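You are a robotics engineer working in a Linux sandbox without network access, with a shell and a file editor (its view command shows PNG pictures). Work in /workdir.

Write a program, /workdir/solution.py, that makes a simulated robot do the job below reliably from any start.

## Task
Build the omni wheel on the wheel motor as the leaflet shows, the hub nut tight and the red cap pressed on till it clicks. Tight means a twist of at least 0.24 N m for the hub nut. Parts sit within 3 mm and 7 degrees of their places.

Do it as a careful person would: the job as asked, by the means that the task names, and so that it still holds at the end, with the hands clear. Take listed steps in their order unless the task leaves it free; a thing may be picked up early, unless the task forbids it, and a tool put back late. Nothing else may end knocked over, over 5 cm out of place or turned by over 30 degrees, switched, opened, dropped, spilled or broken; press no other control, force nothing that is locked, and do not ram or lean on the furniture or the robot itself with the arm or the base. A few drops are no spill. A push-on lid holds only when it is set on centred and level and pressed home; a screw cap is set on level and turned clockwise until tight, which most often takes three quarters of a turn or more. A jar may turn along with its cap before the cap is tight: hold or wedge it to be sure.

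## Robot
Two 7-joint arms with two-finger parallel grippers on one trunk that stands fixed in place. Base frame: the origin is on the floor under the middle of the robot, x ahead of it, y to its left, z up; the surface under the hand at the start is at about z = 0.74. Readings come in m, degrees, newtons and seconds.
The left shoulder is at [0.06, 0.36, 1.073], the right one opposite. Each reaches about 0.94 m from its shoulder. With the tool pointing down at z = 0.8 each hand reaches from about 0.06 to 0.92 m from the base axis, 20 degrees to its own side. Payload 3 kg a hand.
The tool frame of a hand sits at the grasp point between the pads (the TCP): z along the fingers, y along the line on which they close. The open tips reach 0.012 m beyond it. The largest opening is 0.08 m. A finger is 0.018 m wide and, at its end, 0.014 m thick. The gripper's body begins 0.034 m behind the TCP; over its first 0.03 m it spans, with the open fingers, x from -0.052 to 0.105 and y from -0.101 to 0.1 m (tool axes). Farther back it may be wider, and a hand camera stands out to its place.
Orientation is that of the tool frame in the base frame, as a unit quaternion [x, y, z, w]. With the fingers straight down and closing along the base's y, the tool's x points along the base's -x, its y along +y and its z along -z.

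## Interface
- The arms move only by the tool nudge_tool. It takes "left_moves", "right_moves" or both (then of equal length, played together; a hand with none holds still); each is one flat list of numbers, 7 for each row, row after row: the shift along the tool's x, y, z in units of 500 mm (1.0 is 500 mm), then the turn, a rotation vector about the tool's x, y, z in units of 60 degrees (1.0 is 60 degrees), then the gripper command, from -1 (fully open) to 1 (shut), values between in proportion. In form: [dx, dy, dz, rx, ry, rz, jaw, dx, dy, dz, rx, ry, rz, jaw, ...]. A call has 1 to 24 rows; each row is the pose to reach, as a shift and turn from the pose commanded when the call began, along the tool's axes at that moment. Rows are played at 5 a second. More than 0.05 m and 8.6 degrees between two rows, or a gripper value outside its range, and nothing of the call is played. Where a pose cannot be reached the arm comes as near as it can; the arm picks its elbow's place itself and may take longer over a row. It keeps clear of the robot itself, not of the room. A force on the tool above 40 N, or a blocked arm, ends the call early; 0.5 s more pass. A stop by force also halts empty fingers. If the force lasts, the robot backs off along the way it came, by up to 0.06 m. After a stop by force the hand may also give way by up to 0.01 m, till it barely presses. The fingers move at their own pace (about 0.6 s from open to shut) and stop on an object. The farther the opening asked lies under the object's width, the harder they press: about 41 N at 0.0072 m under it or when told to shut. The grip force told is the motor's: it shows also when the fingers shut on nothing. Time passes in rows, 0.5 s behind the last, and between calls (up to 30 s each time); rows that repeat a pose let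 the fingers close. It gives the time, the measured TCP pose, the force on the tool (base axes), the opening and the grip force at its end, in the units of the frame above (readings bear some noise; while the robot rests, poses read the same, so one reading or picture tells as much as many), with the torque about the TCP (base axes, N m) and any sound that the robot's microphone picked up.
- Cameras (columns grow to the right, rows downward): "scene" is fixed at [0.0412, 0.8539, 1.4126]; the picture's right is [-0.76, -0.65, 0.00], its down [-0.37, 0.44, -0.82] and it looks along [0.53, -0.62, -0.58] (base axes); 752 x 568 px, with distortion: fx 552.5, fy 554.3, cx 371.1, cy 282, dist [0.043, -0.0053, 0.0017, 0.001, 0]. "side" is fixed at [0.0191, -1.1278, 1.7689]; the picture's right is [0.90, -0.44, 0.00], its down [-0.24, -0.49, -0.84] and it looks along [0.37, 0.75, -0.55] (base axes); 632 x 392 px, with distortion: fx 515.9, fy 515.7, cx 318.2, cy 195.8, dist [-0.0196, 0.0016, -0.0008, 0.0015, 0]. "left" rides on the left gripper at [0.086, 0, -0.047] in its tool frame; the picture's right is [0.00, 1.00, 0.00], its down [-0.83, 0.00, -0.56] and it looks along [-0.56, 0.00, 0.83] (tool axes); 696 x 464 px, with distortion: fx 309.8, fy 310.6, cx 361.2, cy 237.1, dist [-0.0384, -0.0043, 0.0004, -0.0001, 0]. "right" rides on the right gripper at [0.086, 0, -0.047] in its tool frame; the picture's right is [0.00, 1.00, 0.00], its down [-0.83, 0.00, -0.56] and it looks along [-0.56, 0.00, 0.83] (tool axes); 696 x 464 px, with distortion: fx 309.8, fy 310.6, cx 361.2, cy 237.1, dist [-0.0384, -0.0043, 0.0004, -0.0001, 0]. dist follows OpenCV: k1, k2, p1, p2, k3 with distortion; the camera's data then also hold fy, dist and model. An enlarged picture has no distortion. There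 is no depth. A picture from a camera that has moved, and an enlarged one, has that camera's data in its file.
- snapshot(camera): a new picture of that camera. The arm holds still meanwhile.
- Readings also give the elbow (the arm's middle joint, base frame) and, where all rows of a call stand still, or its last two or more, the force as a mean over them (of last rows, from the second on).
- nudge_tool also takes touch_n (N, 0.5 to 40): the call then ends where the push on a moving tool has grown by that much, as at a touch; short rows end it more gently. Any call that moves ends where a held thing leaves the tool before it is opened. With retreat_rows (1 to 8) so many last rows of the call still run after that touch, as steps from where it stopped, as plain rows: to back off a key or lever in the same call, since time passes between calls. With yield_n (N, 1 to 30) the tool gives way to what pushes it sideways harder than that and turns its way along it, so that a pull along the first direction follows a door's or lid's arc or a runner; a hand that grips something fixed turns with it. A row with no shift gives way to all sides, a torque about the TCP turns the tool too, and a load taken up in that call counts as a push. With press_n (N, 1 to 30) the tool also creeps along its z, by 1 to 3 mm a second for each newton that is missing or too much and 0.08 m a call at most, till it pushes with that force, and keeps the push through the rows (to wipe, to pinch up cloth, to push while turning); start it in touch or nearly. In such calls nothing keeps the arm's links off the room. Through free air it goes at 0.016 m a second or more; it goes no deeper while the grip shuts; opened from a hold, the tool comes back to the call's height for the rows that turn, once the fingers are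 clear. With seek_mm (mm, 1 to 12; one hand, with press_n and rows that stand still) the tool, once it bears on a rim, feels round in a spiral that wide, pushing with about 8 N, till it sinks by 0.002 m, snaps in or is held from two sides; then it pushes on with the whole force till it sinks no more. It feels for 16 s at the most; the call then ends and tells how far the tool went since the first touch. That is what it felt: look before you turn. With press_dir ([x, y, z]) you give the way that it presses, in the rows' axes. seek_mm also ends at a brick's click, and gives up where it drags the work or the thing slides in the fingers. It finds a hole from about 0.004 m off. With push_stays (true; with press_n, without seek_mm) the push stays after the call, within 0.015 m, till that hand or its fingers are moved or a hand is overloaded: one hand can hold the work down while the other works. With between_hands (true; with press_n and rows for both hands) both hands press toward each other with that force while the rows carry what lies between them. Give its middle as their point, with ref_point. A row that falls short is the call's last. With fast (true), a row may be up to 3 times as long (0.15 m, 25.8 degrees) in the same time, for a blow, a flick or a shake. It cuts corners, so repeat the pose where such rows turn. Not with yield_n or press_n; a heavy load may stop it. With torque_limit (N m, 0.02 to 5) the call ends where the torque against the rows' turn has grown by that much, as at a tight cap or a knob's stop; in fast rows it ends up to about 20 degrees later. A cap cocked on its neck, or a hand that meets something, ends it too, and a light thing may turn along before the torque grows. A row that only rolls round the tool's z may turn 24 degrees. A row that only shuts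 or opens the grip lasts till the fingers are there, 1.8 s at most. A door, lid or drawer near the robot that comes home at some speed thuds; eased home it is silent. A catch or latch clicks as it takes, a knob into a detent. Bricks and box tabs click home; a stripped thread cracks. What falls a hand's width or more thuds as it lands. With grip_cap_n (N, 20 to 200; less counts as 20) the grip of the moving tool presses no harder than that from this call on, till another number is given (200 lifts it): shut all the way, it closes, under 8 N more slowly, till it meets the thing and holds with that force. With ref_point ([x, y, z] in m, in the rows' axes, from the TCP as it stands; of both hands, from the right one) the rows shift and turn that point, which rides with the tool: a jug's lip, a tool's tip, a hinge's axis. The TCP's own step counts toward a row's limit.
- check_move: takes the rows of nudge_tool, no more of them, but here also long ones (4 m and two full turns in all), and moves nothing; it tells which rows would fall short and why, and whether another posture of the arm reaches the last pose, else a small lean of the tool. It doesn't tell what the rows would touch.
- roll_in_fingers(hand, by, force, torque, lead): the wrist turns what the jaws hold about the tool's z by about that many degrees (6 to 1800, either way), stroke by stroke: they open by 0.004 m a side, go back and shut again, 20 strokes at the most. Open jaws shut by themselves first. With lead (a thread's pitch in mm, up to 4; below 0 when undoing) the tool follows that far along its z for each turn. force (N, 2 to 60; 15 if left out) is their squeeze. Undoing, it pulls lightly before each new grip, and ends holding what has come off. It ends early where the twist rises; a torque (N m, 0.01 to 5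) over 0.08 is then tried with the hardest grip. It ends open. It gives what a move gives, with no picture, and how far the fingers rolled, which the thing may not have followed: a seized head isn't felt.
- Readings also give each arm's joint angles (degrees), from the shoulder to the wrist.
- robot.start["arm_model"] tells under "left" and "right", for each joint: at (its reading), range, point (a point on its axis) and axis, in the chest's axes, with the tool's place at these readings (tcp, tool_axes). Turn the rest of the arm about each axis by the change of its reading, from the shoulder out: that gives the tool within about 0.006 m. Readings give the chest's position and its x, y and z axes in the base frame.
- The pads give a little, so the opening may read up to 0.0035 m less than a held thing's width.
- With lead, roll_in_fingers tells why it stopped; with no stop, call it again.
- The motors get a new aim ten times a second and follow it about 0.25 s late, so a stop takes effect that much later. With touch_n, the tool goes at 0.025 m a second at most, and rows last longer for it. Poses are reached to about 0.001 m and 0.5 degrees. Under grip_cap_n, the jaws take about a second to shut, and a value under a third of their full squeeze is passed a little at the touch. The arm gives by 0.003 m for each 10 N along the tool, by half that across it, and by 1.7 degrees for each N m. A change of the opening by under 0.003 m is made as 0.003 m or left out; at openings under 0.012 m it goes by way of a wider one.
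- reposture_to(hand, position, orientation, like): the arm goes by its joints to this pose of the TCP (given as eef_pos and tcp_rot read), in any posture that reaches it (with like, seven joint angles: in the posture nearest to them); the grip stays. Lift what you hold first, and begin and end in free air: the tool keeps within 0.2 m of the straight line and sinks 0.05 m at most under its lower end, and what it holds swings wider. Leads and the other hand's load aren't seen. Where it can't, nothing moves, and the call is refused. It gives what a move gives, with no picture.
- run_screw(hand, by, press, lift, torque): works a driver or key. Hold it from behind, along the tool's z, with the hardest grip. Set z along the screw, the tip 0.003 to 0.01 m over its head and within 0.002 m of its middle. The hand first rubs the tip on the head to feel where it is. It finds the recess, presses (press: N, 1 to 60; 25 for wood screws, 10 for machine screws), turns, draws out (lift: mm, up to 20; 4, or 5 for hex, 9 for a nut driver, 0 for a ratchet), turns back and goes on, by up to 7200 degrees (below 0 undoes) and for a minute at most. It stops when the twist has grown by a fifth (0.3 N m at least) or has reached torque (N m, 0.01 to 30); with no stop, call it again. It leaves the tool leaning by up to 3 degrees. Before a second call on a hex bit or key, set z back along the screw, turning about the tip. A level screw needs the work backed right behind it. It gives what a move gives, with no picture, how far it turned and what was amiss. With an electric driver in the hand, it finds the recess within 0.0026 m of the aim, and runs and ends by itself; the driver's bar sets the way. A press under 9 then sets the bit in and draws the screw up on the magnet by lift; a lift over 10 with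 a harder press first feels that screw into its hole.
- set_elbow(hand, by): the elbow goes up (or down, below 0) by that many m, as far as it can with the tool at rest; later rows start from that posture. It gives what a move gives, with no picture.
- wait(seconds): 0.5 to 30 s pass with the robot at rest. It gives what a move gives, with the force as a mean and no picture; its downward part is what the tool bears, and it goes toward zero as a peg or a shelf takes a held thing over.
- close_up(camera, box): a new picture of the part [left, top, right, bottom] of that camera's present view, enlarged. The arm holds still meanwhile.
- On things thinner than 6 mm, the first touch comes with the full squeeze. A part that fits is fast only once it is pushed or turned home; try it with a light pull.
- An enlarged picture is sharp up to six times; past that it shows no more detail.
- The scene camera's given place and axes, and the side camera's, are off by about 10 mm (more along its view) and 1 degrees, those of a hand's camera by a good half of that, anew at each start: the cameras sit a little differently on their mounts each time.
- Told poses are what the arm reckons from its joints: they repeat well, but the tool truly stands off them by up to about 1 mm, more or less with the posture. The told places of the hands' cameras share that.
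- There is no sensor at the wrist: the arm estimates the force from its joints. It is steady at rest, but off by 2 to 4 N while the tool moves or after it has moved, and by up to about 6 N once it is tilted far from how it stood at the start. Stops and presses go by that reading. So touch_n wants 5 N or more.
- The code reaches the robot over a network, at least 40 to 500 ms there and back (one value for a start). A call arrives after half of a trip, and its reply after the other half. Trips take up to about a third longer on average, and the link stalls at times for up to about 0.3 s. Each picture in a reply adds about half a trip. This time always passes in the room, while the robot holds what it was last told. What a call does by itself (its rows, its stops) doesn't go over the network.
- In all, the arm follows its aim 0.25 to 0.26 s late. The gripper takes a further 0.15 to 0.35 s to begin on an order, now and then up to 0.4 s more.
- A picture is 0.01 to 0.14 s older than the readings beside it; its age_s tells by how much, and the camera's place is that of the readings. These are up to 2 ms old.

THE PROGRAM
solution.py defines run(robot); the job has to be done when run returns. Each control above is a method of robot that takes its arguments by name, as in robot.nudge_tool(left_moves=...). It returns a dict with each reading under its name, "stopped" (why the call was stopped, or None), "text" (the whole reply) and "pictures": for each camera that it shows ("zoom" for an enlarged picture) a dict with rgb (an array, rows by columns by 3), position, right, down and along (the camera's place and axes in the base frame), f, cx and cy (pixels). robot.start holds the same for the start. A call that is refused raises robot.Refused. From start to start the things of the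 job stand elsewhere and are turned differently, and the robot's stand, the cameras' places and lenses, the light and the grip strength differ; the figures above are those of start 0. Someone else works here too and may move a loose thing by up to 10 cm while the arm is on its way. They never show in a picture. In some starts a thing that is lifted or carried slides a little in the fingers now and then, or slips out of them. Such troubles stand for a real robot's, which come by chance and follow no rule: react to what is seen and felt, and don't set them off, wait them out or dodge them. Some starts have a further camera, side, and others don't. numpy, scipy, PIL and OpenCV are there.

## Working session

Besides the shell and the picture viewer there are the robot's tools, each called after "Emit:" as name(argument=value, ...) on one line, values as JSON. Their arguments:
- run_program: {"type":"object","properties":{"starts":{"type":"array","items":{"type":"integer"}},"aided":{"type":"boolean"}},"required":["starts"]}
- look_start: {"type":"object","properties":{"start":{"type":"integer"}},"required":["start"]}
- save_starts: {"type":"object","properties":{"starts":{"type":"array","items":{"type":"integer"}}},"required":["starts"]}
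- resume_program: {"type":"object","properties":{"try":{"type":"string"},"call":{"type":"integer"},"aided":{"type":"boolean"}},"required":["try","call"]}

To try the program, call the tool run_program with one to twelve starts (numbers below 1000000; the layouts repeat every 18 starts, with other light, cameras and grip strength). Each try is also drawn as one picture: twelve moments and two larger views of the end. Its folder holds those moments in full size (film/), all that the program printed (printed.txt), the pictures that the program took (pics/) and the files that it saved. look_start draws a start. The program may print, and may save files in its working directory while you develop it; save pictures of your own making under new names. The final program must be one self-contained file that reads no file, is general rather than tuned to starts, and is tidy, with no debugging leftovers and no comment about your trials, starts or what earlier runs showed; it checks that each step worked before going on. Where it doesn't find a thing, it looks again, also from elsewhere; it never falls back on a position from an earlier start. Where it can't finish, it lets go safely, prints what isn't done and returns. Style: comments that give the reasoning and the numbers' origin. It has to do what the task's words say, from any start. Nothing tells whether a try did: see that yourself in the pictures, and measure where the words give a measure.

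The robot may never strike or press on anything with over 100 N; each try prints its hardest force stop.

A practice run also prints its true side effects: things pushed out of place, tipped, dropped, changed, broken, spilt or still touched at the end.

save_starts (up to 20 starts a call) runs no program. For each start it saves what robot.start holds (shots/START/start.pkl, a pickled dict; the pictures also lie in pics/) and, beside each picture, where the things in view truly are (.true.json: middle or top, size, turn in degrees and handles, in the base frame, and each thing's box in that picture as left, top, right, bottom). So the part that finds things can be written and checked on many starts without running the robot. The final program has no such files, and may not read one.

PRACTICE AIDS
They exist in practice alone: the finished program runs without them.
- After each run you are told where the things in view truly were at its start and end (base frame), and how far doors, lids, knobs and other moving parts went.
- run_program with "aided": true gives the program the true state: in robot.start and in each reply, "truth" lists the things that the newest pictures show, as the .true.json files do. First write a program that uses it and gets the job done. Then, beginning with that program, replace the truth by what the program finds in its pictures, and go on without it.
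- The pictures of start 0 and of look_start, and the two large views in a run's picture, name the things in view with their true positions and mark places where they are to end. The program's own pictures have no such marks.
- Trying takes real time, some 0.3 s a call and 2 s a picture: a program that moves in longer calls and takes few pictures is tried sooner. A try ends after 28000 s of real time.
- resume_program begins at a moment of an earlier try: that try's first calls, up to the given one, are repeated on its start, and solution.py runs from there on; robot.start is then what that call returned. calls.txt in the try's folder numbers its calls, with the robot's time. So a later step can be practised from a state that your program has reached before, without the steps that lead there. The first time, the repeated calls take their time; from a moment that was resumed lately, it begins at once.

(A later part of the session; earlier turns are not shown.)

```bash
cd /workdir; cat src/i_build.py
```

```text
# --------------------------------------------------------------------------
# Building the wheel
# --------------------------------------------------------------------------

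DOWEL_DEPTH = 10.0  # in the motor's flange
NOTCH_DEPTH = 3.0   # from a plate's top down to a seated roller's axis
CAP_DEPTH = 10.0    # of the shaft's tip in the cap
NUT_RUN = 10.0      # the nut slides down to this far above its seat; the rest is thread
# A part has gone in if the hand stops less than this (mm) above its aim. Each lies between what the
# hand springs back after a touch and the height of the lowest ledge that the part could catch on.
GONE_IN = {"dowel": 6, "roller": 3.5, "spacer": 5, "nut": 5, "cap": 7, **dict.fromkeys(PLATE_HEIGHT, 9)}
SQUEEZE = 40        # N
NUT_TWIST = 0.3
TRIES = 6


class Builder:
    def __init__(self, robot):
        self.robot = robot
        self.bench = Bench(robot)
        self.plan = None     # the one that is being carried out
        self.astray = None   # the kind of a part that has fallen and isn't found yet
        self.last_seen = {}  # where to look first for each kind

    def get_ready(self):
        bench = self.bench
        if not bench.motor:
            bench.find_motor_and_leaflet()
        for arm in bench.arms:
            bench.calibrate(arm)
        bench.survey([kind for kind in KIT if not bench.loose(kind)])

    # ---- where things go

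    def built(self, kind):
        return [thing for thing in self.bench.on(self.bench.motor) if thing.kind == kind]

    def top_plate(self):
        return next((thing for kind in reversed(PLATE_HEIGHT) for thing in self.built(kind)), None)

    def stacked(self, kind):
        """The pose of a plate, the spacer or the nut in the finished wheel."""
        heights = {**PLATE_HEIGHT, **RING_HEIGHT}
        below = sum(list(heights.values())[:list(heights).index(kind)])
        return raised(self.bench.motor.pose, (FLANGE_TOP + below) * MM)

    def seats(self, kind):
        """The free places for the next part of this kind."""
        motor, plate = self.bench.motor.pose, self.top_plate()
        if kind == "dowel":
            seats = [motor @ shift(side * DOWEL_RADIUS_ON_HUB * MM, 0, (FLANGE_TOP - DOWEL_DEPTH + DOWEL_HALF) * MM)
                     for side in (-1, 1)]
        elif kind == "roller":
            seats = [plate.pose @ turn("z", FIRST_SPOKE[plate.kind] + 30 + gap)
                     @ shift(ROLLER_CIRCLE * MM, 0, (PLATE_HEIGHT[plate.kind] - NOTCH_DEPTH) * MM)
                     @ turn("z", 90) @ LYING for gap in range(0, 360, 60)]
        elif kind == "cap":
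            seats = [raised(motor, (SHAFT_TOP - CAP_DEPTH) * MM)]
        else:
            seats = [raised(self.stacked(kind), NUT_RUN * MM * (kind == "nut"))]
        return vacant(seats, self.built(kind))

    # ---- finding parts again

    def lose(self, thing, near):
        self.bench.forget(thing)
        self.last_seen[thing.kind] = near

    def look_for(self, kind):
        """Find a part that isn't where it was. It may also have dropped into a seat, or back into its holder."""
        bench = self.bench
        places = [(T, bench.motor) for T in self.seats(kind)]
        for holder in bench.loose(HOLDERS.get(kind)):
            places += [(T, holder) for T in vacant([holder.pose @ T for T in CONTENTS[holder.kind][1]], bench.on(holder))]
        near = self.last_seen.get(kind, places[-1][1].at)
        T = bench.locate(kind, near, [T for T, _ in places if np.linalg.norm(T[:2, 3] - near[:2]) < 0.025])
        if T is not None:
            bench.things.append(Thing(kind, *next((place for place in places if alike(kind, T, place[0])), (T, None))))
        elif kind not in FOOTPRINTS or bench.survey([kind], near):
            raise GiveUp(f"a {kind} is nowhere to be seen")
        note("FOUND", kind, bench.things[-1].pose, bench.things[-1].holder and bench.things[-1].holder.kind)
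        self.astray = None

    def parts_for(self, kind):
        """The parts to choose from. One that lies astray goes first, as it may be in the others' way."""
        bench, holder = self.bench, HOLDERS.get(kind)
        if holder and not bench.loose(holder):
            bench.survey([holder], self.last_seen.get(holder))
        if not bench.loose(kind):
            self.look_for(kind)
        return [part for part in bench.loose(kind) if not part.holder] or bench.loose(kind)

    # ---- picking up

    def confirm(self, arm, part):
        """Measure the part from just above it. False if it isn't there any more."""
        bench, holder = self.bench, part.holder
        arm.rest()
        view = arm.picture(span(part.shape, part.pose, 0.035 if holder else 0.012))
        if holder:  # it has more edges than the part, and tells better where that is
            shape = Shape().add(holder.shape, np.eye(4))
            for each in bench.on(holder):
                shape.add(each.shape, inv(holder.pose) @ each.pose)
            T, support = search(shape, [holder.pose], disc_of_shifts(5 * MM, MM), MM, [view],
                                leeway([3, 3, 2], [0.1, 0.1, 1]), bench.blinds(holder, *bench.on(holder)), keep=1)
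            note("  holder", f"{support:.2f}", T, see=(view, [(shape, T)]))
            if support < FOUND:
                return False
            bench.move(holder, T)
            play = leeway([0.2, 0.2, 1] if part.kind == "roller" else [0.3, 0.3, 0.1], [0.5] * 3, part.pose)
            T, support = fit(part.shape, part.pose, [view], play, bench.blinds(part), MM)
        else:
            T, support = search(part.shape, [part.pose], disc_of_shifts(8 * MM, MM), MM, [view],
                                leeway([3, 3, 2], [0.1, 0.1, 3]), bench.blinds(part), keep=2)
        note("  confirm", f"{support:.2f}", T, "moved", (step_between(part.pose, T)[:3] / MM).round(1),
             see=(view, [(part.shape, T)]))
        if support > 0.36:  # black rollers in a row hide much of each other's outline
            part.pose = T
        return support > 0.36

    def pick_up(self, plan):
        bench, arm, part, grip = self.bench, plan.arm, plan.part, plan.grip
        self.plan = plan
        bench.travel(arm, backed_off(part.pose @ plan.pick, 0.04), grip.opening)
        try:
            if not self.confirm(arm, part):
                raise Trouble(f"the {part.kind} isn't where it was")
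            target = part.pose @ plan.pick
            for gap in (0.025, 0.012, 0):
                touched = arm.home_in(backed_off(target, gap), touch_n=7)
                if touched and apart(arm.tool, target)[0] > 4 * MM:
                    raise Trouble(f"the fingers met something on their way down to the {part.kind}")
            arm.set_jaw(0, grip_cap_n=SQUEEZE)
            note("  grip", f"{arm.opening / MM:.1f} {arm.squeeze}", (step_between(target, arm.tool)[:3] / MM).round(1), arm.force)
            self.check_grip()
        except Trouble:
            self.lose(part.holder or part, part.at)
            raise
        hold = inv(arm.tool) @ part.pose @ plan.pick @ inv(grip.tool)
        # The fingers centre and square the part; only the shifts along the pads and the pitch stay.
        arm.load, arm.hold = part, nudged(inv(grip.tool), step_between(inv(grip.tool), hold) * [1, 0, 1, 0, 1, 0])
        bench.things.remove(part)
        arm.go(raised(arm.aim, 0.03), step=0.01)

    def check_grip(self):
        """The pads give, so the opening reads up to 3.5 mm under the part's width."""
        plan = self.plan
        if not -4.5 * MM < plan.arm.opening - plan.grip.width < 2 * MM:
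            raise Trouble(f"the fingers are {plan.arm.opening / MM:.0f} mm apart, which doesn't fit the {plan.part.kind}")

    # ---- setting down

    def measure_hold(self, arm):
        """See how the part sits in the fingers; it may have slid or tipped on the way."""
        part, expected, blinds = arm.load, arm.tool @ arm.hold, self.bench.blinds()
        view = arm.picture(span(part.shape, expected, 0.01))
        spread = leeway([1, 0.2, 1], [0.5, 2, 0.5], arm.tool)
        T, support = fit(part.shape, expected, [view], spread, blinds)
        pads = arm.tool @ shift(z=6 * MM)
        tipped = [pads @ turn("y", pitch) @ inv(pads) @ expected for pitch in ([0] if part.kind == "roller" else range(-15, 16, 3))]
        slid, better = search(part.shape, tipped, disc_of_shifts(8 * MM, MM, arm.tool[:3, [0, 2]].T), MM, [view], spread, blinds)
        if better > support + 0.08:
            note("  SLID", f"{support:.2f}")
            T, support = slid, better
        note("  hold", f"{support:.2f}", (step_between(arm.hold, inv(arm.tool) @ T) * [1e3, 1e3, 1e3, 57, 57, 57]).round(1),
             see=(view, [(part.shape, T)]))
        if support < FOUND:
            raise Trouble(f"the {part.kind} doesn't sit in the fingers as it should")
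        arm.hold = inv(arm.tool) @ T

    def measure_wheel(self, arm):
        """Fit the top plate, or the motor, in a new picture. Gives the change of its pose.

        The held part is measured by the same camera from the same place, so the camera's errors cancel."""
        bench = self.bench
        base = self.top_plate() or bench.motor
        view = arm.picture(span(base.shape, base.pose, 0.003))
        if arm.load:
            view.blinds.append((arm.load.shape, arm.tool @ arm.hold))
        T, support = search(base.shape, [levelled(base.pose) @ turn("z", yaw) for yaw in (-2, 0, 2)],
                            disc_of_shifts(4.5 * MM, 1.5 * MM), 2 * MM, [view], leeway([2, 2, 1.5], [0.1, 0.1, 1.5]),
                            bench.blinds(base), keep=2)
        note("  wheel", base.kind, f"{support:.2f}", T, see=(view, [(base.shape, T)]))
        if support < FOUND:
            raise Trouble(f"the {base.kind} doesn't look as it should")
        change = T @ inv(base.pose)
        bench.move(bench.motor, shift(*(T[:3, 3] - base.at)) @ bench.motor.pose)
        base.pose = T
        return change

    def lower_in(self, target, entry):
        """Come down to the target, feeling round where the part catches. Gives the height that is left."""
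        arm, gone_in = self.plan.arm, GONE_IN[self.plan.part.kind] * MM
        for gap in (0.011, 0.003):
            arm.home_in(raised(target, entry + gap))
        height = arm.feel_down(target)
        note("  in", self.plan.part.kind, (step_between(target, arm.tool)[:3] / MM).round(1), arm.force)
        caught = np.inf
        while gone_in < height < caught - 2 * MM:
            caught = height
            arm.press_down(8, 2, seek_mm=3)
            height = arm.feel_down(target)
            note("  in2", (step_between(target, arm.tool)[:3] / MM).round(1), arm.force)
        self.check_grip()
        return height

    def set_in(self):
        bench, arm, part, goal = self.bench, self.plan.arm, self.plan.part, self.plan.goal
        # How far above its seat the part first has to fit: over the shaft's tip, a hole's or a notch's mouth.
        entry = {"dowel": DOWEL_DEPTH * MM, "roller": (NOTCH_DEPTH + 2) * MM}.get(
            part.kind, bench.motor.at[2] + SHAFT_TOP * MM - goal[2, 3])
        bench.travel(arm, raised(goal @ inv(arm.hold), entry + 0.022))
        for _ in range(3):
            arm.rest()
            self.check_grip()
            self.measure_hold(arm)
            goal = self.measure_wheel(arm) @ goal
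            target = goal @ inv(arm.hold)
            if bench.clearance(HAND_BODY, target, bench.cloud()) < MM:
                raise Trouble(f"the {part.kind} has slid too far in the fingers")
            arm.heard = ""
            height = self.lower_in(target, entry)
            if height < GONE_IN[part.kind] * MM:
                break
            note("RETRY", part.kind)
            arm.go(raised(arm.aim, max(entry - height, 0) + 0.022), step=0.01)
        else:
            raise Trouble(f"the {part.kind} stops {height / MM:.0f} mm above its seat")
        if part.kind == "cap":
            self.click_cap(arm)
        self.let_go(goal, bench.motor)
        self.check_seated(arm, part)

    def click_cap(self, arm):
        if "snap" not in arm.heard:
            arm.press_down(27, 10)  # push fits want up to 24 N
        note("  cap heard", arm.heard)
        if "snap" not in arm.heard:
            raise Trouble("the cap didn't click")

    def check_seated(self, arm, part):
        arm.rest()
        view = arm.picture(span(part.shape, part.pose, 0.012))
        T, support = fit(part.shape, part.pose, [view], leeway([1, 1, 1.5], [2, 2, 2]), self.bench.blinds(part))
        note("  seated", part.kind, f"{support:.2f}", (step_between(part.pose, T) * [1e3, 1e3, 1e3, 57, 57, 57]).round(1),
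             see=(view, [(part.shape, T)]))
        if support < FOUND or not alike(part.kind, T, part.pose):
            self.lose(part, part.at)
            self.astray = part.kind
            raise Trouble(f"the {part.kind} isn't seen in its seat")

    def set_down(self, goal, holder=None):
        arm = self.plan.arm
        self.bench.travel(arm, raised(goal @ inv(arm.hold), 0.03))
        arm.feel_down(goal @ inv(arm.hold))
        note("  set down", self.plan.part.kind, (step_between(goal @ inv(arm.hold), arm.tool)[:3] / MM).round(1), goal)
        self.let_go(goal, holder)

    def let_go(self, T, holder):
        arm, part = self.plan.arm, self.plan.part
        arm.set_jaw(max(self.plan.grip.width, arm.opening) + 5 * MM)
        arm.load, part.pose, part.holder = None, T, holder
        self.bench.things.append(part)
        arm.go(backed_off(arm.aim, 0.04), step=0.015)

    # ---- the steps

    def shift_aside(self, part):
        """Put the part on a free spot from where a hand can bring it to its seat."""
        bench, kind = self.bench, part.kind
        there = [Thing(kind, shift(*spot) @ turn("z", yaw) @ rest) for spot in bench.free_spots(part)
                 for rest, period in rests(kind)[:1 if kind == "dowel" else None] for yaw in range(0, max(period, 1), 45)]
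        onward = {plan.part: None for plan in options(bench, there, self.seats(kind))} if there else {}
        plan = first_in_reach(bench, options(bench, [part], [thing.pose for thing in onward], building=False))
        if not plan:
            raise Trouble(f"no hand can get at the {kind}")
        self.pick_up(plan)
        self.set_down(plan.goal)

    def clear_round_motor(self):
        """Small parts that the finished wheel would shut in have to go aside while there is room."""
        bench = self.bench
        for kind in RING_HEIGHT:
            part = self.parts_for(kind)[0]
            if np.linalg.norm(part.at - bench.motor.at) < 0.2:
                bench.things.append(Thing("wheel", bench.motor.pose))
                later = options(bench, [part], self.seats(kind))
                bench.things.pop()
                note("later", kind, [round(plan.cost, 2) for plan in later[:1]])
                if not later or later[0].cost > 3:
                    self.shift_aside(part)

    def put_on(self, kind, count=1):
        """Till the wheel has this many parts of the kind."""
        for _ in range(3):
            parts = self.parts_for(kind) if len(self.built(kind)) < count else []
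            if not parts:
                return
            plan = first_in_reach(self.bench, options(self.bench, parts, self.seats(kind)))
            if plan:
                self.pick_up(plan)
                self.set_in()
                return
            note("NOPLAN", kind)
            self.shift_aside(parts[0])
        raise Trouble(f"no hand can bring the {kind} to its seat")

    def nut_height(self, arm, nut):
        """How far the nut is above the spacer."""
        seat = self.stacked("nut")
        view = arm.picture(ball(seat[:3, 3] + 0.012 * UP, 0.03))
        T, support = search(nut.shape, [raised(seat, z * MM) for z in range(-2, 20)], disc_of_shifts(MM, MM), MM, [view],
                            leeway([0.3, 0.3, 2], [1, 1, 0.1]), self.bench.blinds(nut))
        note("  nut at", round((T[2, 3] - seat[2, 3]) / MM, 1), f"{support:.2f}", T, see=(view, [(nut.shape, T)]))
        if support < FOUND:
            raise Trouble("the nut isn't seen on the shaft")
        nut.pose = raised(seat, T[2, 3] - seat[2, 3])
        return T[2, 3] - seat[2, 3]

    def tighten(self):
        bench, nut = self.bench, self.built("nut")[0]
        plan = first_in_reach(bench, [plan for plan in options(bench, [nut], [nut.pose]) if plan.grip.cost == 0])
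        if not plan:
            raise Trouble("no hand can get over the nut")
        arm, upright = plan.arm, inv(self.stacked("nut")[:3, :3]) @ nut.pose[:3, :3]
        pick = pose(upright) @ plan.pick
        bench.travel(arm, raised(nut.pose @ plan.pick, 0.03), plan.grip.opening)
        arm.rest()
        self.measure_wheel(arm)
        self.nut_height(arm, nut)
        for _ in range(5):
            arm.home_in(raised(nut.pose @ pick, 4 * MM))
            arm.home_in(nut.pose @ pick)
            checkpoint(self)
            stopped = arm.roll(by=1080, force=25, torque=NUT_TWIST, lead=1.5)
            note("  roll", stopped, arm.force, arm.moment, arm.opening)
            if self.nut_height(arm, nut) < 1.5 * MM and "twist" in (stopped or ""):
                checkpoint(self)
                arm.go(raised(arm.aim, 0.04), step=0.015)
                return
        raise Trouble("the nut doesn't come tight")

    def take_stock(self):
        """After a mishap: free the hands, and find what has fallen."""
        bench, plan = self.bench, self.plan
        for arm in bench.arms:
            arm.rest()
            arm.aim = arm.tool
            if arm.load and arm.opening > 3 * MM:
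                arm.go(raised(arm.aim, 0.03), step=0.01)
                self.set_down(plan.part.pose @ plan.pick @ inv(plan.grip.tool), plan.part.holder)
            elif arm.load:
                self.lose(arm.load, (arm.tool @ arm.hold)[:3, 3])
                self.astray, arm.load = arm.load.kind, None
            elif arm in bench.unparked:
                arm.set_jaw(min(arm.opening + 6 * MM * (arm.jaw == 0), WIDE_OPEN))
                arm.go(backed_off(arm.aim, 0.04), step=0.015)
        if self.astray:
            self.look_for(self.astray)

    def persist(self, step, *args):
        for attempt in range(TRIES):
            try:
                checkpoint(self)
                if attempt:
                    self.take_stock()
                return step(*args)
            except (Trouble, self.robot.Refused) as trouble:
                note("TROUBLE", trouble)
                reason = trouble
        raise GiveUp(reason)

    def stand_clear(self):
        for arm in self.bench.unparked:
            self.bench.park(arm)


def steps_of(builder):
    put_on = builder.put_on
    return [("finding the kit", builder.get_ready), ("making room", builder.clear_round_motor),
            *((f"dowel {n}", put_on, "dowel", n) for n in (1, 2)), ("blue plate", put_on, "blue plate"),
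            *((f"roller {n}", put_on, "roller", n) for n in range(1, 7)), ("white plate", put_on, "white plate"),
            *((f"roller {n}", put_on, "roller", n) for n in range(7, 13)), ("orange plate", put_on, "orange plate"),
            ("spacer", put_on, "spacer"), ("nut", put_on, "nut"), ("tightening the nut", builder.tighten),
            ("cap", put_on, "cap")]


def run(robot):
    builder = Builder(robot)
    for name, *step in steps_of(builder):
        note("STEP", name)
        builder.persist(*step)
    builder.stand_clear()
    note("DONE")
```

Emit:
run_program(starts=[0,1,2,3,4,5,6,7])

```text
start 0: the program ran to its end; ended at 894 s after 522 calls; force stops 0; side effects: none; picture: runs/017_start0/film.png
truly, at the start (base frame, m): blue star plate middle [0.691, 0.386, 0.746], turned 96.0 degrees; white star plate middle [0.584, 0.601, 0.751], turned -107.0 degrees; orange star plate middle [0.882, 0.511, 0.747], turned -74.0 degrees; rubber roller middle [0.514, 0.022, 0.759], turned 18.0 degrees; rubber roller middle [0.527, -0.018, 0.759], turned 18.0 degrees; rubber roller middle [0.539, -0.058, 0.759], turned 18.0 degrees; rubber roller middle [0.552, -0.098, 0.759], turned 18.0 degrees; rubber roller middle [0.565, -0.138, 0.759], turned 18.0 degrees; rubber roller middle [0.578, -0.178, 0.759], turned 18.0 degrees; rubber roller middle [0.579, 0.043, 0.759], turned 18.0 degrees; rubber roller middle [0.591, 0.003, 0.759], turned 18.0 degrees; rubber roller middle [0.604, -0.037, 0.759], turned 18.0 degrees; rubber roller middle [0.617, -0.077, 0.759], turned 18.0 degrees; rubber roller middle [0.63, -0.117, 0.759], turned 18.0 degrees; rubber roller middle [0.643, -0.157, 0.759], turned 18.0 degrees; drive dowel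 middle [0.818, -0.004, 0.772], turned -89.0 degrees
truly, at the end (base frame, m): blue star plate middle [0.715, 0.19, 0.798], turned 90.0 degrees; white star plate middle [0.715, 0.19, 0.815], turned -91.0 degrees; orange star plate middle [0.715, 0.19, 0.833], turned -91.0 degrees; rubber roller middle [0.685, 0.244, 0.801], turned 30.0 degrees; rubber roller middle [0.653, 0.191, 0.801], turned 90.0 degrees; rubber roller middle [0.684, 0.137, 0.801], turned 150.0 degrees; rubber roller middle [0.662, 0.221, 0.823], turned 59.0 degrees; rubber roller middle [0.661, 0.159, 0.823], turned 119.0 degrees; rubber roller middle [0.768, 0.158, 0.823], turned -120.0 degrees; rubber roller middle [0.747, 0.243, 0.801], turned -30.0 degrees; rubber roller middle [0.777, 0.189, 0.801], turned -90.0 degrees; rubber roller middle [0.746, 0.136, 0.801], turned -150.0 degrees; rubber roller middle [0.715, 0.252, 0.823], turned -1.0 degrees; rubber roller middle [0.769, 0.221, 0.823], turned -60.0 degrees; rubber roller middle [0.714, 0.128, 0.823], turned 179.0 degrees; drive dowel middle [0.715, 0.171, 0.81], turned -12.0 degrees

start 1: the program ran to its end; ended at 765 s after 523 calls; force stops 0; side effects: none; picture: runs/017_start1/film.png
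truly, at the start (base frame, m): blue star plate middle [0.478, 0.143, 0.746], turned -64.0 degrees; white star plate middle [0.493, 0.356, 0.751], turned -99.0 degrees; orange star plate middle [0.732, 0.248, 0.747], turned 156.0 degrees; rubber roller middle [0.565, -0.174, 0.759], turned -2.0 degrees; rubber roller middle [0.564, -0.216, 0.759], turned -2.0 degrees; rubber roller middle [0.562, -0.258, 0.759], turned -2.0 degrees; rubber roller middle [0.56, -0.3, 0.759], turned -2.0 degrees; rubber roller middle [0.559, -0.342, 0.759], turned -2.0 degrees; rubber roller middle [0.557, -0.384, 0.759], turned -2.0 degrees; rubber roller middle [0.633, -0.176, 0.759], turned -2.0 degrees; rubber roller middle [0.632, -0.218, 0.759], turned -2.0 degrees; rubber roller middle [0.63, -0.26, 0.759], turned -2.0 degrees; rubber roller middle [0.628, -0.302, 0.759], turned -2.0 degrees; rubber roller middle [0.627, -0.344, 0.759], turned -2.0 degrees; rubber roller middle [0.625, -0.386, 0.759], turned -2.0 degrees; drive dowel middle [0.712, -0.333, 0.772], turned -54.0 degrees
truly, at the end (base frame, m): blue star plate middle [0.615, -0.01, 0.798], turned -90.0 degrees; white star plate middle [0.615, -0.01, 0.815], turned -90.0 degrees; orange star plate middle [0.732, 0.248, 0.747], turned 156.0 degrees; rubber roller middle [0.584, -0.064, 0.801], turned -30.0 degrees; rubber roller middle [0.647, 0.043, 0.801], turned -30.0 degrees; rubber roller middle [0.614, -0.072, 0.823], turned 0.0 degrees; rubber roller middle [0.553, -0.01, 0.801], turned -90.0 degrees; rubber roller middle [0.585, 0.044, 0.801], turned 30.0 degrees; rubber roller middle [0.677, -0.011, 0.801], turned 90.0 degrees; rubber roller middle [0.646, -0.064, 0.801], turned 29.0 degrees; rubber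 roller middle [0.617, -0.05, 0.827], turned -163.0 degrees; rubber roller middle [0.669, 0.02, 0.823], turned 120.0 degrees; rubber roller middle [0.561, -0.04, 0.823], turned -60.0 degrees; rubber roller middle [0.562, 0.021, 0.823], turned 60.0 degrees; rubber roller middle [0.668, -0.042, 0.823], turned 60.0 degrees; drive dowel middle [0.615, 0.009, 0.81], turned 1.0 degrees
solution.py", line 1838, in persist
    raise GiveUp(reason)
<run_path>.GiveUp: no hand can get at the roller

start 2: the program ran to its end; ended at 1067 s after 573 calls; force stops 0; side effects: none; picture: runs/017_start2/film.png
truly, at the start (base frame, m): blue star plate middle [0.517, 0.227, 0.746], turned 90.0 degrees; white star plate middle [0.557, 0.484, 0.751], turned -107.0 degrees; orange star plate middle [0.767, 0.384, 0.747], turned -74.0 degrees; rubber roller middle [0.507, -0.005, 0.759], turned 4.0 degrees; rubber roller middle [0.51, -0.047, 0.759], turned 4.0 degrees; rubber roller middle [0.513, -0.088, 0.759], turned 4.0 degrees; rubber roller middle [0.516, -0.13, 0.759], turned 4.0 degrees; rubber roller middle [0.518, -0.172, 0.759], turned 4.0 degrees; rubber roller middle [0.521, -0.214, 0.759], turned 4.0 degrees; rubber roller middle [0.575, 0.0, 0.759], turned 4.0 degrees; rubber roller middle [0.578, -0.042, 0.759], turned 4.0 degrees; rubber roller middle [0.58, -0.084, 0.759], turned 4.0 degrees; rubber roller middle [0.583, -0.126, 0.759], turned 4.0 degrees; rubber roller middle [0.586, -0.167, 0.759], turned 4.0 degrees; rubber roller middle [0.589, -0.209, 0.759], turned 4.0 degrees; drive dowel middle [0.716, -0.111, 0.772], turned -95.0 degrees
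truly, at the end (base frame, m): blue star plate middle [0.665, 0.14, 0.798], turned 89.0 degrees; white star plate middle [0.665, 0.14, 0.815], turned -91.0 degrees; orange star plate middle [0.665, 0.14, 0.833], turned -91.0 degrees; rubber roller middle [0.696, 0.193, 0.801], turned -31.0 degrees; rubber roller middle [0.603, 0.14, 0.801], turned 89.0 degrees; rubber roller middle [0.727, 0.14, 0.801], turned -91.0 degrees; rubber roller middle [0.612, 0.172, 0.823], turned 59.0 degrees; rubber roller middle [0.695, 0.086, 0.801], turned 29.0 degrees; rubber roller middle [0.634, 0.087, 0.801], turned -31.0 degrees; rubber roller middle [0.634, 0.194, 0.801], turned 29.0 degrees; rubber roller middle [0.665, 0.202, 0.823], turned -1.0 degrees; rubber roller middle [0.719, 0.17, 0.823], turned -61.0 degrees; rubber roller middle [0.611, 0.11, 0.823], turned 119.0 degrees; rubber roller middle [0.719, 0.109, 0.823], turned -121.0 degrees; rubber roller middle [0.664, 0.078, 0.823], turned -1.0 degrees; drive dowel middle [0.665, 0.121, 0.81], turned -34.0 degrees

start 3: the program ran to its end; ended at 1004 s after 558 calls; force stops 0; side effects: none; picture: runs/017_start3/film.png
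truly, at the start (base frame, m): blue star plate middle [0.458, 0.175, 0.746], turned 85.0 degrees; white star plate middle [0.534, 0.472, 0.751], turned 91.0 degrees; orange star plate middle [0.668, 0.28, 0.747], turned -83.0 degrees; rubber roller middle [0.494, -0.147, 0.759], turned 8.0 degrees; rubber roller middle [0.5, -0.188, 0.759], turned 8.0 degrees; rubber roller middle [0.506, -0.23, 0.759], turned 8.0 degrees; rubber roller middle [0.512, -0.272, 0.759], turned 8.0 degrees; rubber roller middle [0.518, -0.313, 0.759], turned 8.0 degrees; rubber roller middle [0.524, -0.355, 0.759], turned 8.0 degrees; rubber roller middle [0.561, -0.137, 0.759], turned 8.0 degrees; rubber roller middle [0.567, -0.179, 0.759], turned 8.0 degrees; rubber roller middle [0.573, -0.22, 0.759], turned 8.0 degrees; rubber roller middle [0.579, -0.262, 0.759], turned 8.0 degrees; rubber roller middle [0.585, -0.303, 0.759], turned 8.0 degrees; rubber roller middle [0.591, -0.345, 0.759], turned 8.0 degrees; drive dowel middle [0.69, -0.14, 0.772], turned -59.0 degrees
truly, at the end (base frame, m): blue star plate middle [0.565, 0.04, 0.798], turned 89.0 degrees; white star plate middle [0.565, 0.04, 0.815], turned 89.0 degrees; orange star plate middle [0.565, 0.04, 0.833], turned -92.0 degrees; rubber roller middle [0.598, 0.093, 0.801], turned -31.0 degrees; rubber roller middle [0.533, -0.013, 0.801], turned -31.0 degrees; rubber roller middle [0.503, 0.042, 0.801], turned -91.0 degrees; rubber roller middle [0.619, 0.07, 0.823], turned 119.0 degrees; rubber roller middle [0.535, 0.094, 0.801], turned 29.0 degrees; rubber roller middle [0.627, 0.039, 0.801], turned 89.0 degrees; rubber roller middle [0.595, -0.014, 0.801], turned 29.0 degrees; rubber roller middle [0.567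, 0.101, 0.823], turned -1.0 degrees; rubber roller middle [0.564, -0.022, 0.823], turned -1.0 degrees; rubber roller middle [0.511, 0.011, 0.823], turned -61.0 degrees; rubber roller middle [0.618, 0.008, 0.823], turned 59.0 degrees; rubber roller middle [0.513, 0.073, 0.823], turned 59.0 degrees; drive dowel middle [0.565, 0.021, 0.81], turned -1.0 degrees

start 4: the program ran to its end; ended at 1047 s after 572 calls; force stops 0; side effects: none; picture: runs/017_start4/film.png
truly, at the start (base frame, m): blue star plate middle [0.625, 0.246, 0.746], turned 149.0 degrees; white star plate middle [0.633, 0.461, 0.751], turned -138.0 degrees; orange star plate middle [0.911, 0.338, 0.747], turned -61.0 degrees; rubber roller middle [0.615, -0.15, 0.759], turned 7.0 degrees; rubber roller middle [0.619, -0.192, 0.759], turned 7.0 degrees; rubber roller middle [0.624, -0.233, 0.759], turned 7.0 degrees; rubber roller middle [0.629, -0.275, 0.759], turned 7.0 degrees; rubber roller middle [0.634, -0.317, 0.759], turned 7.0 degrees; rubber roller middle [0.639, -0.358, 0.759], turned 7.0 degrees; rubber roller middle [0.682, -0.142, 0.759], turned 7.0 degrees; rubber roller middle [0.687, -0.184, 0.759], turned 7.0 degrees; rubber roller middle [0.692, -0.225, 0.759], turned 7.0 degrees; rubber roller middle [0.697, -0.267, 0.759], turned 7.0 degrees; rubber roller middle [0.702, -0.309, 0.759], turned 7.0 degrees; rubber roller middle [0.706, -0.351, 0.759], turned 7.0 degrees; drive dowel middle [0.798, -0.249, 0.772], turned -82.0 degrees
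truly, at the end (base frame, m): blue star plate middle [0.665, 0.04, 0.798], turned 91.0 degrees; white star plate middle [0.665, 0.04, 0.815], turned 91.0 degrees; orange star plate middle [0.665, 0.04, 0.833], turned -90.0 degrees; rubber roller middle [0.633, 0.093, 0.801], turned 31.0 degrees; rubber roller middle [0.634, -0.014, 0.801], turned -29.0 degrees; rubber roller middle [0.603, 0.04, 0.801], turned -89.0 degrees; rubber roller middle [0.665, -0.022, 0.823], turned 1.0 degrees; rubber roller middle [0.727, 0.041, 0.801], turned 91.0 degrees; rubber roller middle [0.695, 0.094, 0.801], turned 151.0 degrees; rubber roller middle [0.696, -0.013, 0.801], turned 31.0 degrees; rubber roller middle [0.612, 0.009, 0.823], turned -59.0 degrees; rubber roller middle [0.665, 0.102, 0.823], turned 1.0 degrees; rubber roller middle [0.718, 0.072, 0.823], turned 121.0 degrees; rubber roller middle [0.72, 0.01, 0.823], turned 61.0 degrees; rubber roller middle [0.612, 0.071, 0.823], turned 61.0 degrees; drive dowel middle [0.665, 0.059, 0.81], turned -59.0 degrees
e "solution.py", line 1838, in persist
    raise GiveUp(reason)
<run_path>.GiveUp: no hand can get at the cap

start 5: the program ran to its end; ended at 1365 s after 769 calls; force stops 0; side effects: none; picture: runs/017_start5/film.png
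truly, at the start (base frame, m): blue star plate middle [0.436, 0.177, 0.746], turned -100.0 degrees; white star plate middle [0.478, 0.422, 0.751], turned 93.0 degrees; orange star plate middle [0.745, 0.294, 0.747], turned 99.0 degrees; rubber roller middle [0.52, -0.048, 0.759], turned -14.0 degrees; rubber roller middle [0.51, -0.089, 0.759], turned -14.0 degrees; rubber roller middle [0.5, -0.129, 0.759], turned -14.0 degrees; rubber roller middle [0.49, -0.17, 0.759], turned -14.0 degrees; rubber roller middle [0.481, -0.211, 0.759], turned -14.0 degrees; rubber roller middle [0.471, -0.252, 0.759], turned -14.0 degrees; rubber roller middle [0.586, -0.064, 0.759], turned -14.0 degrees; rubber roller middle [0.576, -0.104, 0.759], turned -14.0 degrees; rubber roller middle [0.566, -0.145, 0.759], turned -14.0 degrees; rubber roller middle [0.556, -0.186, 0.759], turned -14.0 degrees; rubber roller middle [0.547, -0.227, 0.759], turned -14.0 degrees; rubber roller middle [0.537, -0.268, 0.759], turned -14.0 degrees; drive dowel middle [0.673, -0.276, 0.772], turned -62.0 degrees
truly, at the end (base frame, m): blue star plate middle [0.615, 0.04, 0.798], turned -89.0 degrees; white star plate middle [0.615, 0.04, 0.815], turned 91.0 degrees; orange star plate middle [0.615, 0.04, 0.833], turned 90.0 degrees; rubber roller middle [0.647, -0.013, 0.801], turned 31.0 degrees; rubber roller middle [0.553, 0.039, 0.801], turned -89.0 degrees; rubber roller middle [0.644, 0.094, 0.801], turned -29.0 degrees; rubber roller middle [0.615, 0.102, 0.823], turned 0.0 degrees; rubber roller middle [0.583, 0.093, 0.801], turned -149.0 degrees; rubber roller middle [0.616, -0.022, 0.823], turned 1.0 degrees; rubber roller middle [0.584, -0.014, 0.801], turned -29.0 degrees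; rubber roller middle [0.677, 0.041, 0.801], turned 91.0 degrees; rubber roller middle [0.669, 0.071, 0.823], turned 120.0 degrees; rubber roller middle [0.561, 0.07, 0.823], turned -119.0 degrees; rubber roller middle [0.562, 0.009, 0.823], turned -59.0 degrees; rubber roller middle [0.669, 0.01, 0.823], turned 61.0 degrees; clamp collar middle [0.615, 0.04, 0.845], turned 69.0 degrees

start 6: the program ran to its end; ended at 792 s after 578 calls; force stops 0; side effects: omni collar is still touched; picture: runs/017_start6/film.png
truly, at the start (base frame, m): blue star plate middle [0.535, 0.37, 0.746], turned -90.0 degrees; white star plate middle [0.368, 0.46, 0.751], turned 178.0 degrees; orange star plate middle [0.692, 0.49, 0.747], turned -89.0 degrees; rubber roller middle [0.498, -0.004, 0.759], turned 3.0 degrees; rubber roller middle [0.499, -0.046, 0.759], turned 3.0 degrees; rubber roller middle [0.501, -0.088, 0.759], turned 3.0 degrees; rubber roller middle [0.503, -0.13, 0.759], turned 3.0 degrees; rubber roller middle [0.505, -0.172, 0.759], turned 3.0 degrees; rubber roller middle [0.507, -0.214, 0.759], turned 3.0 degrees; rubber roller middle [0.565, -0.001, 0.759], turned 3.0 degrees; rubber roller middle [0.567, -0.043, 0.759], turned 3.0 degrees; rubber roller middle [0.569, -0.085, 0.759], turned 3.0 degrees; rubber roller middle [0.571, -0.127, 0.759], turned 3.0 degrees; rubber roller middle [0.573, -0.169, 0.759], turned 3.0 degrees; rubber roller middle [0.575, -0.211, 0.759], turned 3.0 degrees; drive dowel middle [0.761, -0.108, 0.772], turned -114.0 degrees
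truly, at the end (base frame, m): blue star plate middle [0.565, 0.19, 0.798], turned -90.0 degrees; white star plate middle [0.565, 0.19, 0.815], turned 90.0 degrees; orange star plate middle [0.565, 0.19, 0.836], turned -89.0 degrees; rubber roller middle [0.534, 0.244, 0.801], turned 30.0 degrees; rubber roller middle [0.503, 0.19, 0.801], turned 90.0 degrees; rubber roller middle [0.512, 0.222, 0.823], turned 60.0 degrees; rubber roller middle [0.627, 0.19, 0.801], turned 89.0 degrees; rubber roller middle [0.534, 0.136, 0.801], turned -30.0 degrees; rubber roller middle [0.596, 0.137, 0.801], turned 30.0 degrees; rubber roller middle [0.596, 0.244, 0.801], turned -30.0 degrees; rubber roller middle [0.564, 0.252, 0.823], turned 0.0 degrees; rubber roller middle [0.618, 0.221, 0.823], turned -60.0 degrees; rubber roller middle [0.512, 0.159, 0.823], turned 120.0 degrees; rubber roller middle [0.619, 0.16, 0.823], turned 60.0 degrees; rubber roller middle [0.565, 0.129, 0.823], turned 0.0 degrees; drive dowel middle [0.565, 0.171, 0.81], turned -80.0 degrees
 line 1838, in persist
    raise GiveUp(reason)
<run_path>.GiveUp: the orange plate doesn't look as it should

start 7: the program ran to its end; ended at 1092 s after 686 calls; force stops 0; side effects: none; picture: runs/017_start7/film.png
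truly, at the start (base frame, m): blue star plate middle [0.628, 0.198, 0.746], turned 98.0 degrees; white star plate middle [0.595, 0.502, 0.751], turned -151.0 degrees; orange star plate middle [0.866, 0.356, 0.747], turned 90.0 degrees; rubber roller middle [0.562, -0.083, 0.759], turned 9.0 degrees; rubber roller middle [0.568, -0.125, 0.759], turned 9.0 degrees; rubber roller middle [0.575, -0.166, 0.759], turned 9.0 degrees; rubber roller middle [0.582, -0.208, 0.759], turned 9.0 degrees; rubber roller middle [0.589, -0.249, 0.759], turned 9.0 degrees; rubber roller middle [0.595, -0.29, 0.759], turned 9.0 degrees; rubber roller middle [0.629, -0.072, 0.759], turned 9.0 degrees; rubber roller middle [0.636, -0.114, 0.759], turned 9.0 degrees; rubber roller middle [0.642, -0.155, 0.759], turned 9.0 degrees; rubber roller middle [0.649, -0.197, 0.759], turned 9.0 degrees; rubber roller middle [0.656, -0.238, 0.759], turned 9.0 degrees; rubber roller middle [0.662, -0.28, 0.759], turned 9.0 degrees; drive dowel middle [0.752, -0.135, 0.772], turned -69.0 degrees
truly, at the end (base frame, m): blue star plate middle [0.715, 0.04, 0.798], turned 89.0 degrees; white star plate middle [0.715, 0.04, 0.815], turned 89.0 degrees; orange star plate middle [0.715, 0.04, 0.833], turned 89.0 degrees; rubber roller middle [0.653, 0.04, 0.801], turned 89.0 degrees; rubber roller middle [0.777, 0.039, 0.801], turned -91.0 degrees; rubber roller middle [0.684, -0.013, 0.801], turned -31.0 degrees; rubber roller middle [0.714, -0.022, 0.823], turned -1.0 degrees; rubber roller middle [0.661, 0.009, 0.823], turned -61.0 degrees; rubber roller middle [0.745, -0.014, 0.801], turned 29.0 degrees; rubber roller middle [0.685, 0.094, 0.801], turned 29.0 degrees; rubber roller middle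 [0.747, 0.093, 0.801], turned -31.0 degrees; rubber roller middle [0.716, 0.102, 0.823], turned -1.0 degrees; rubber roller middle [0.769, 0.07, 0.823], turned -61.0 degrees; rubber roller middle [0.768, 0.008, 0.823], turned 59.0 degrees; rubber roller middle [0.662, 0.071, 0.823], turned 59.0 degrees; drive dowel middle [0.715, 0.059, 0.81], turned -45.0 degrees
```

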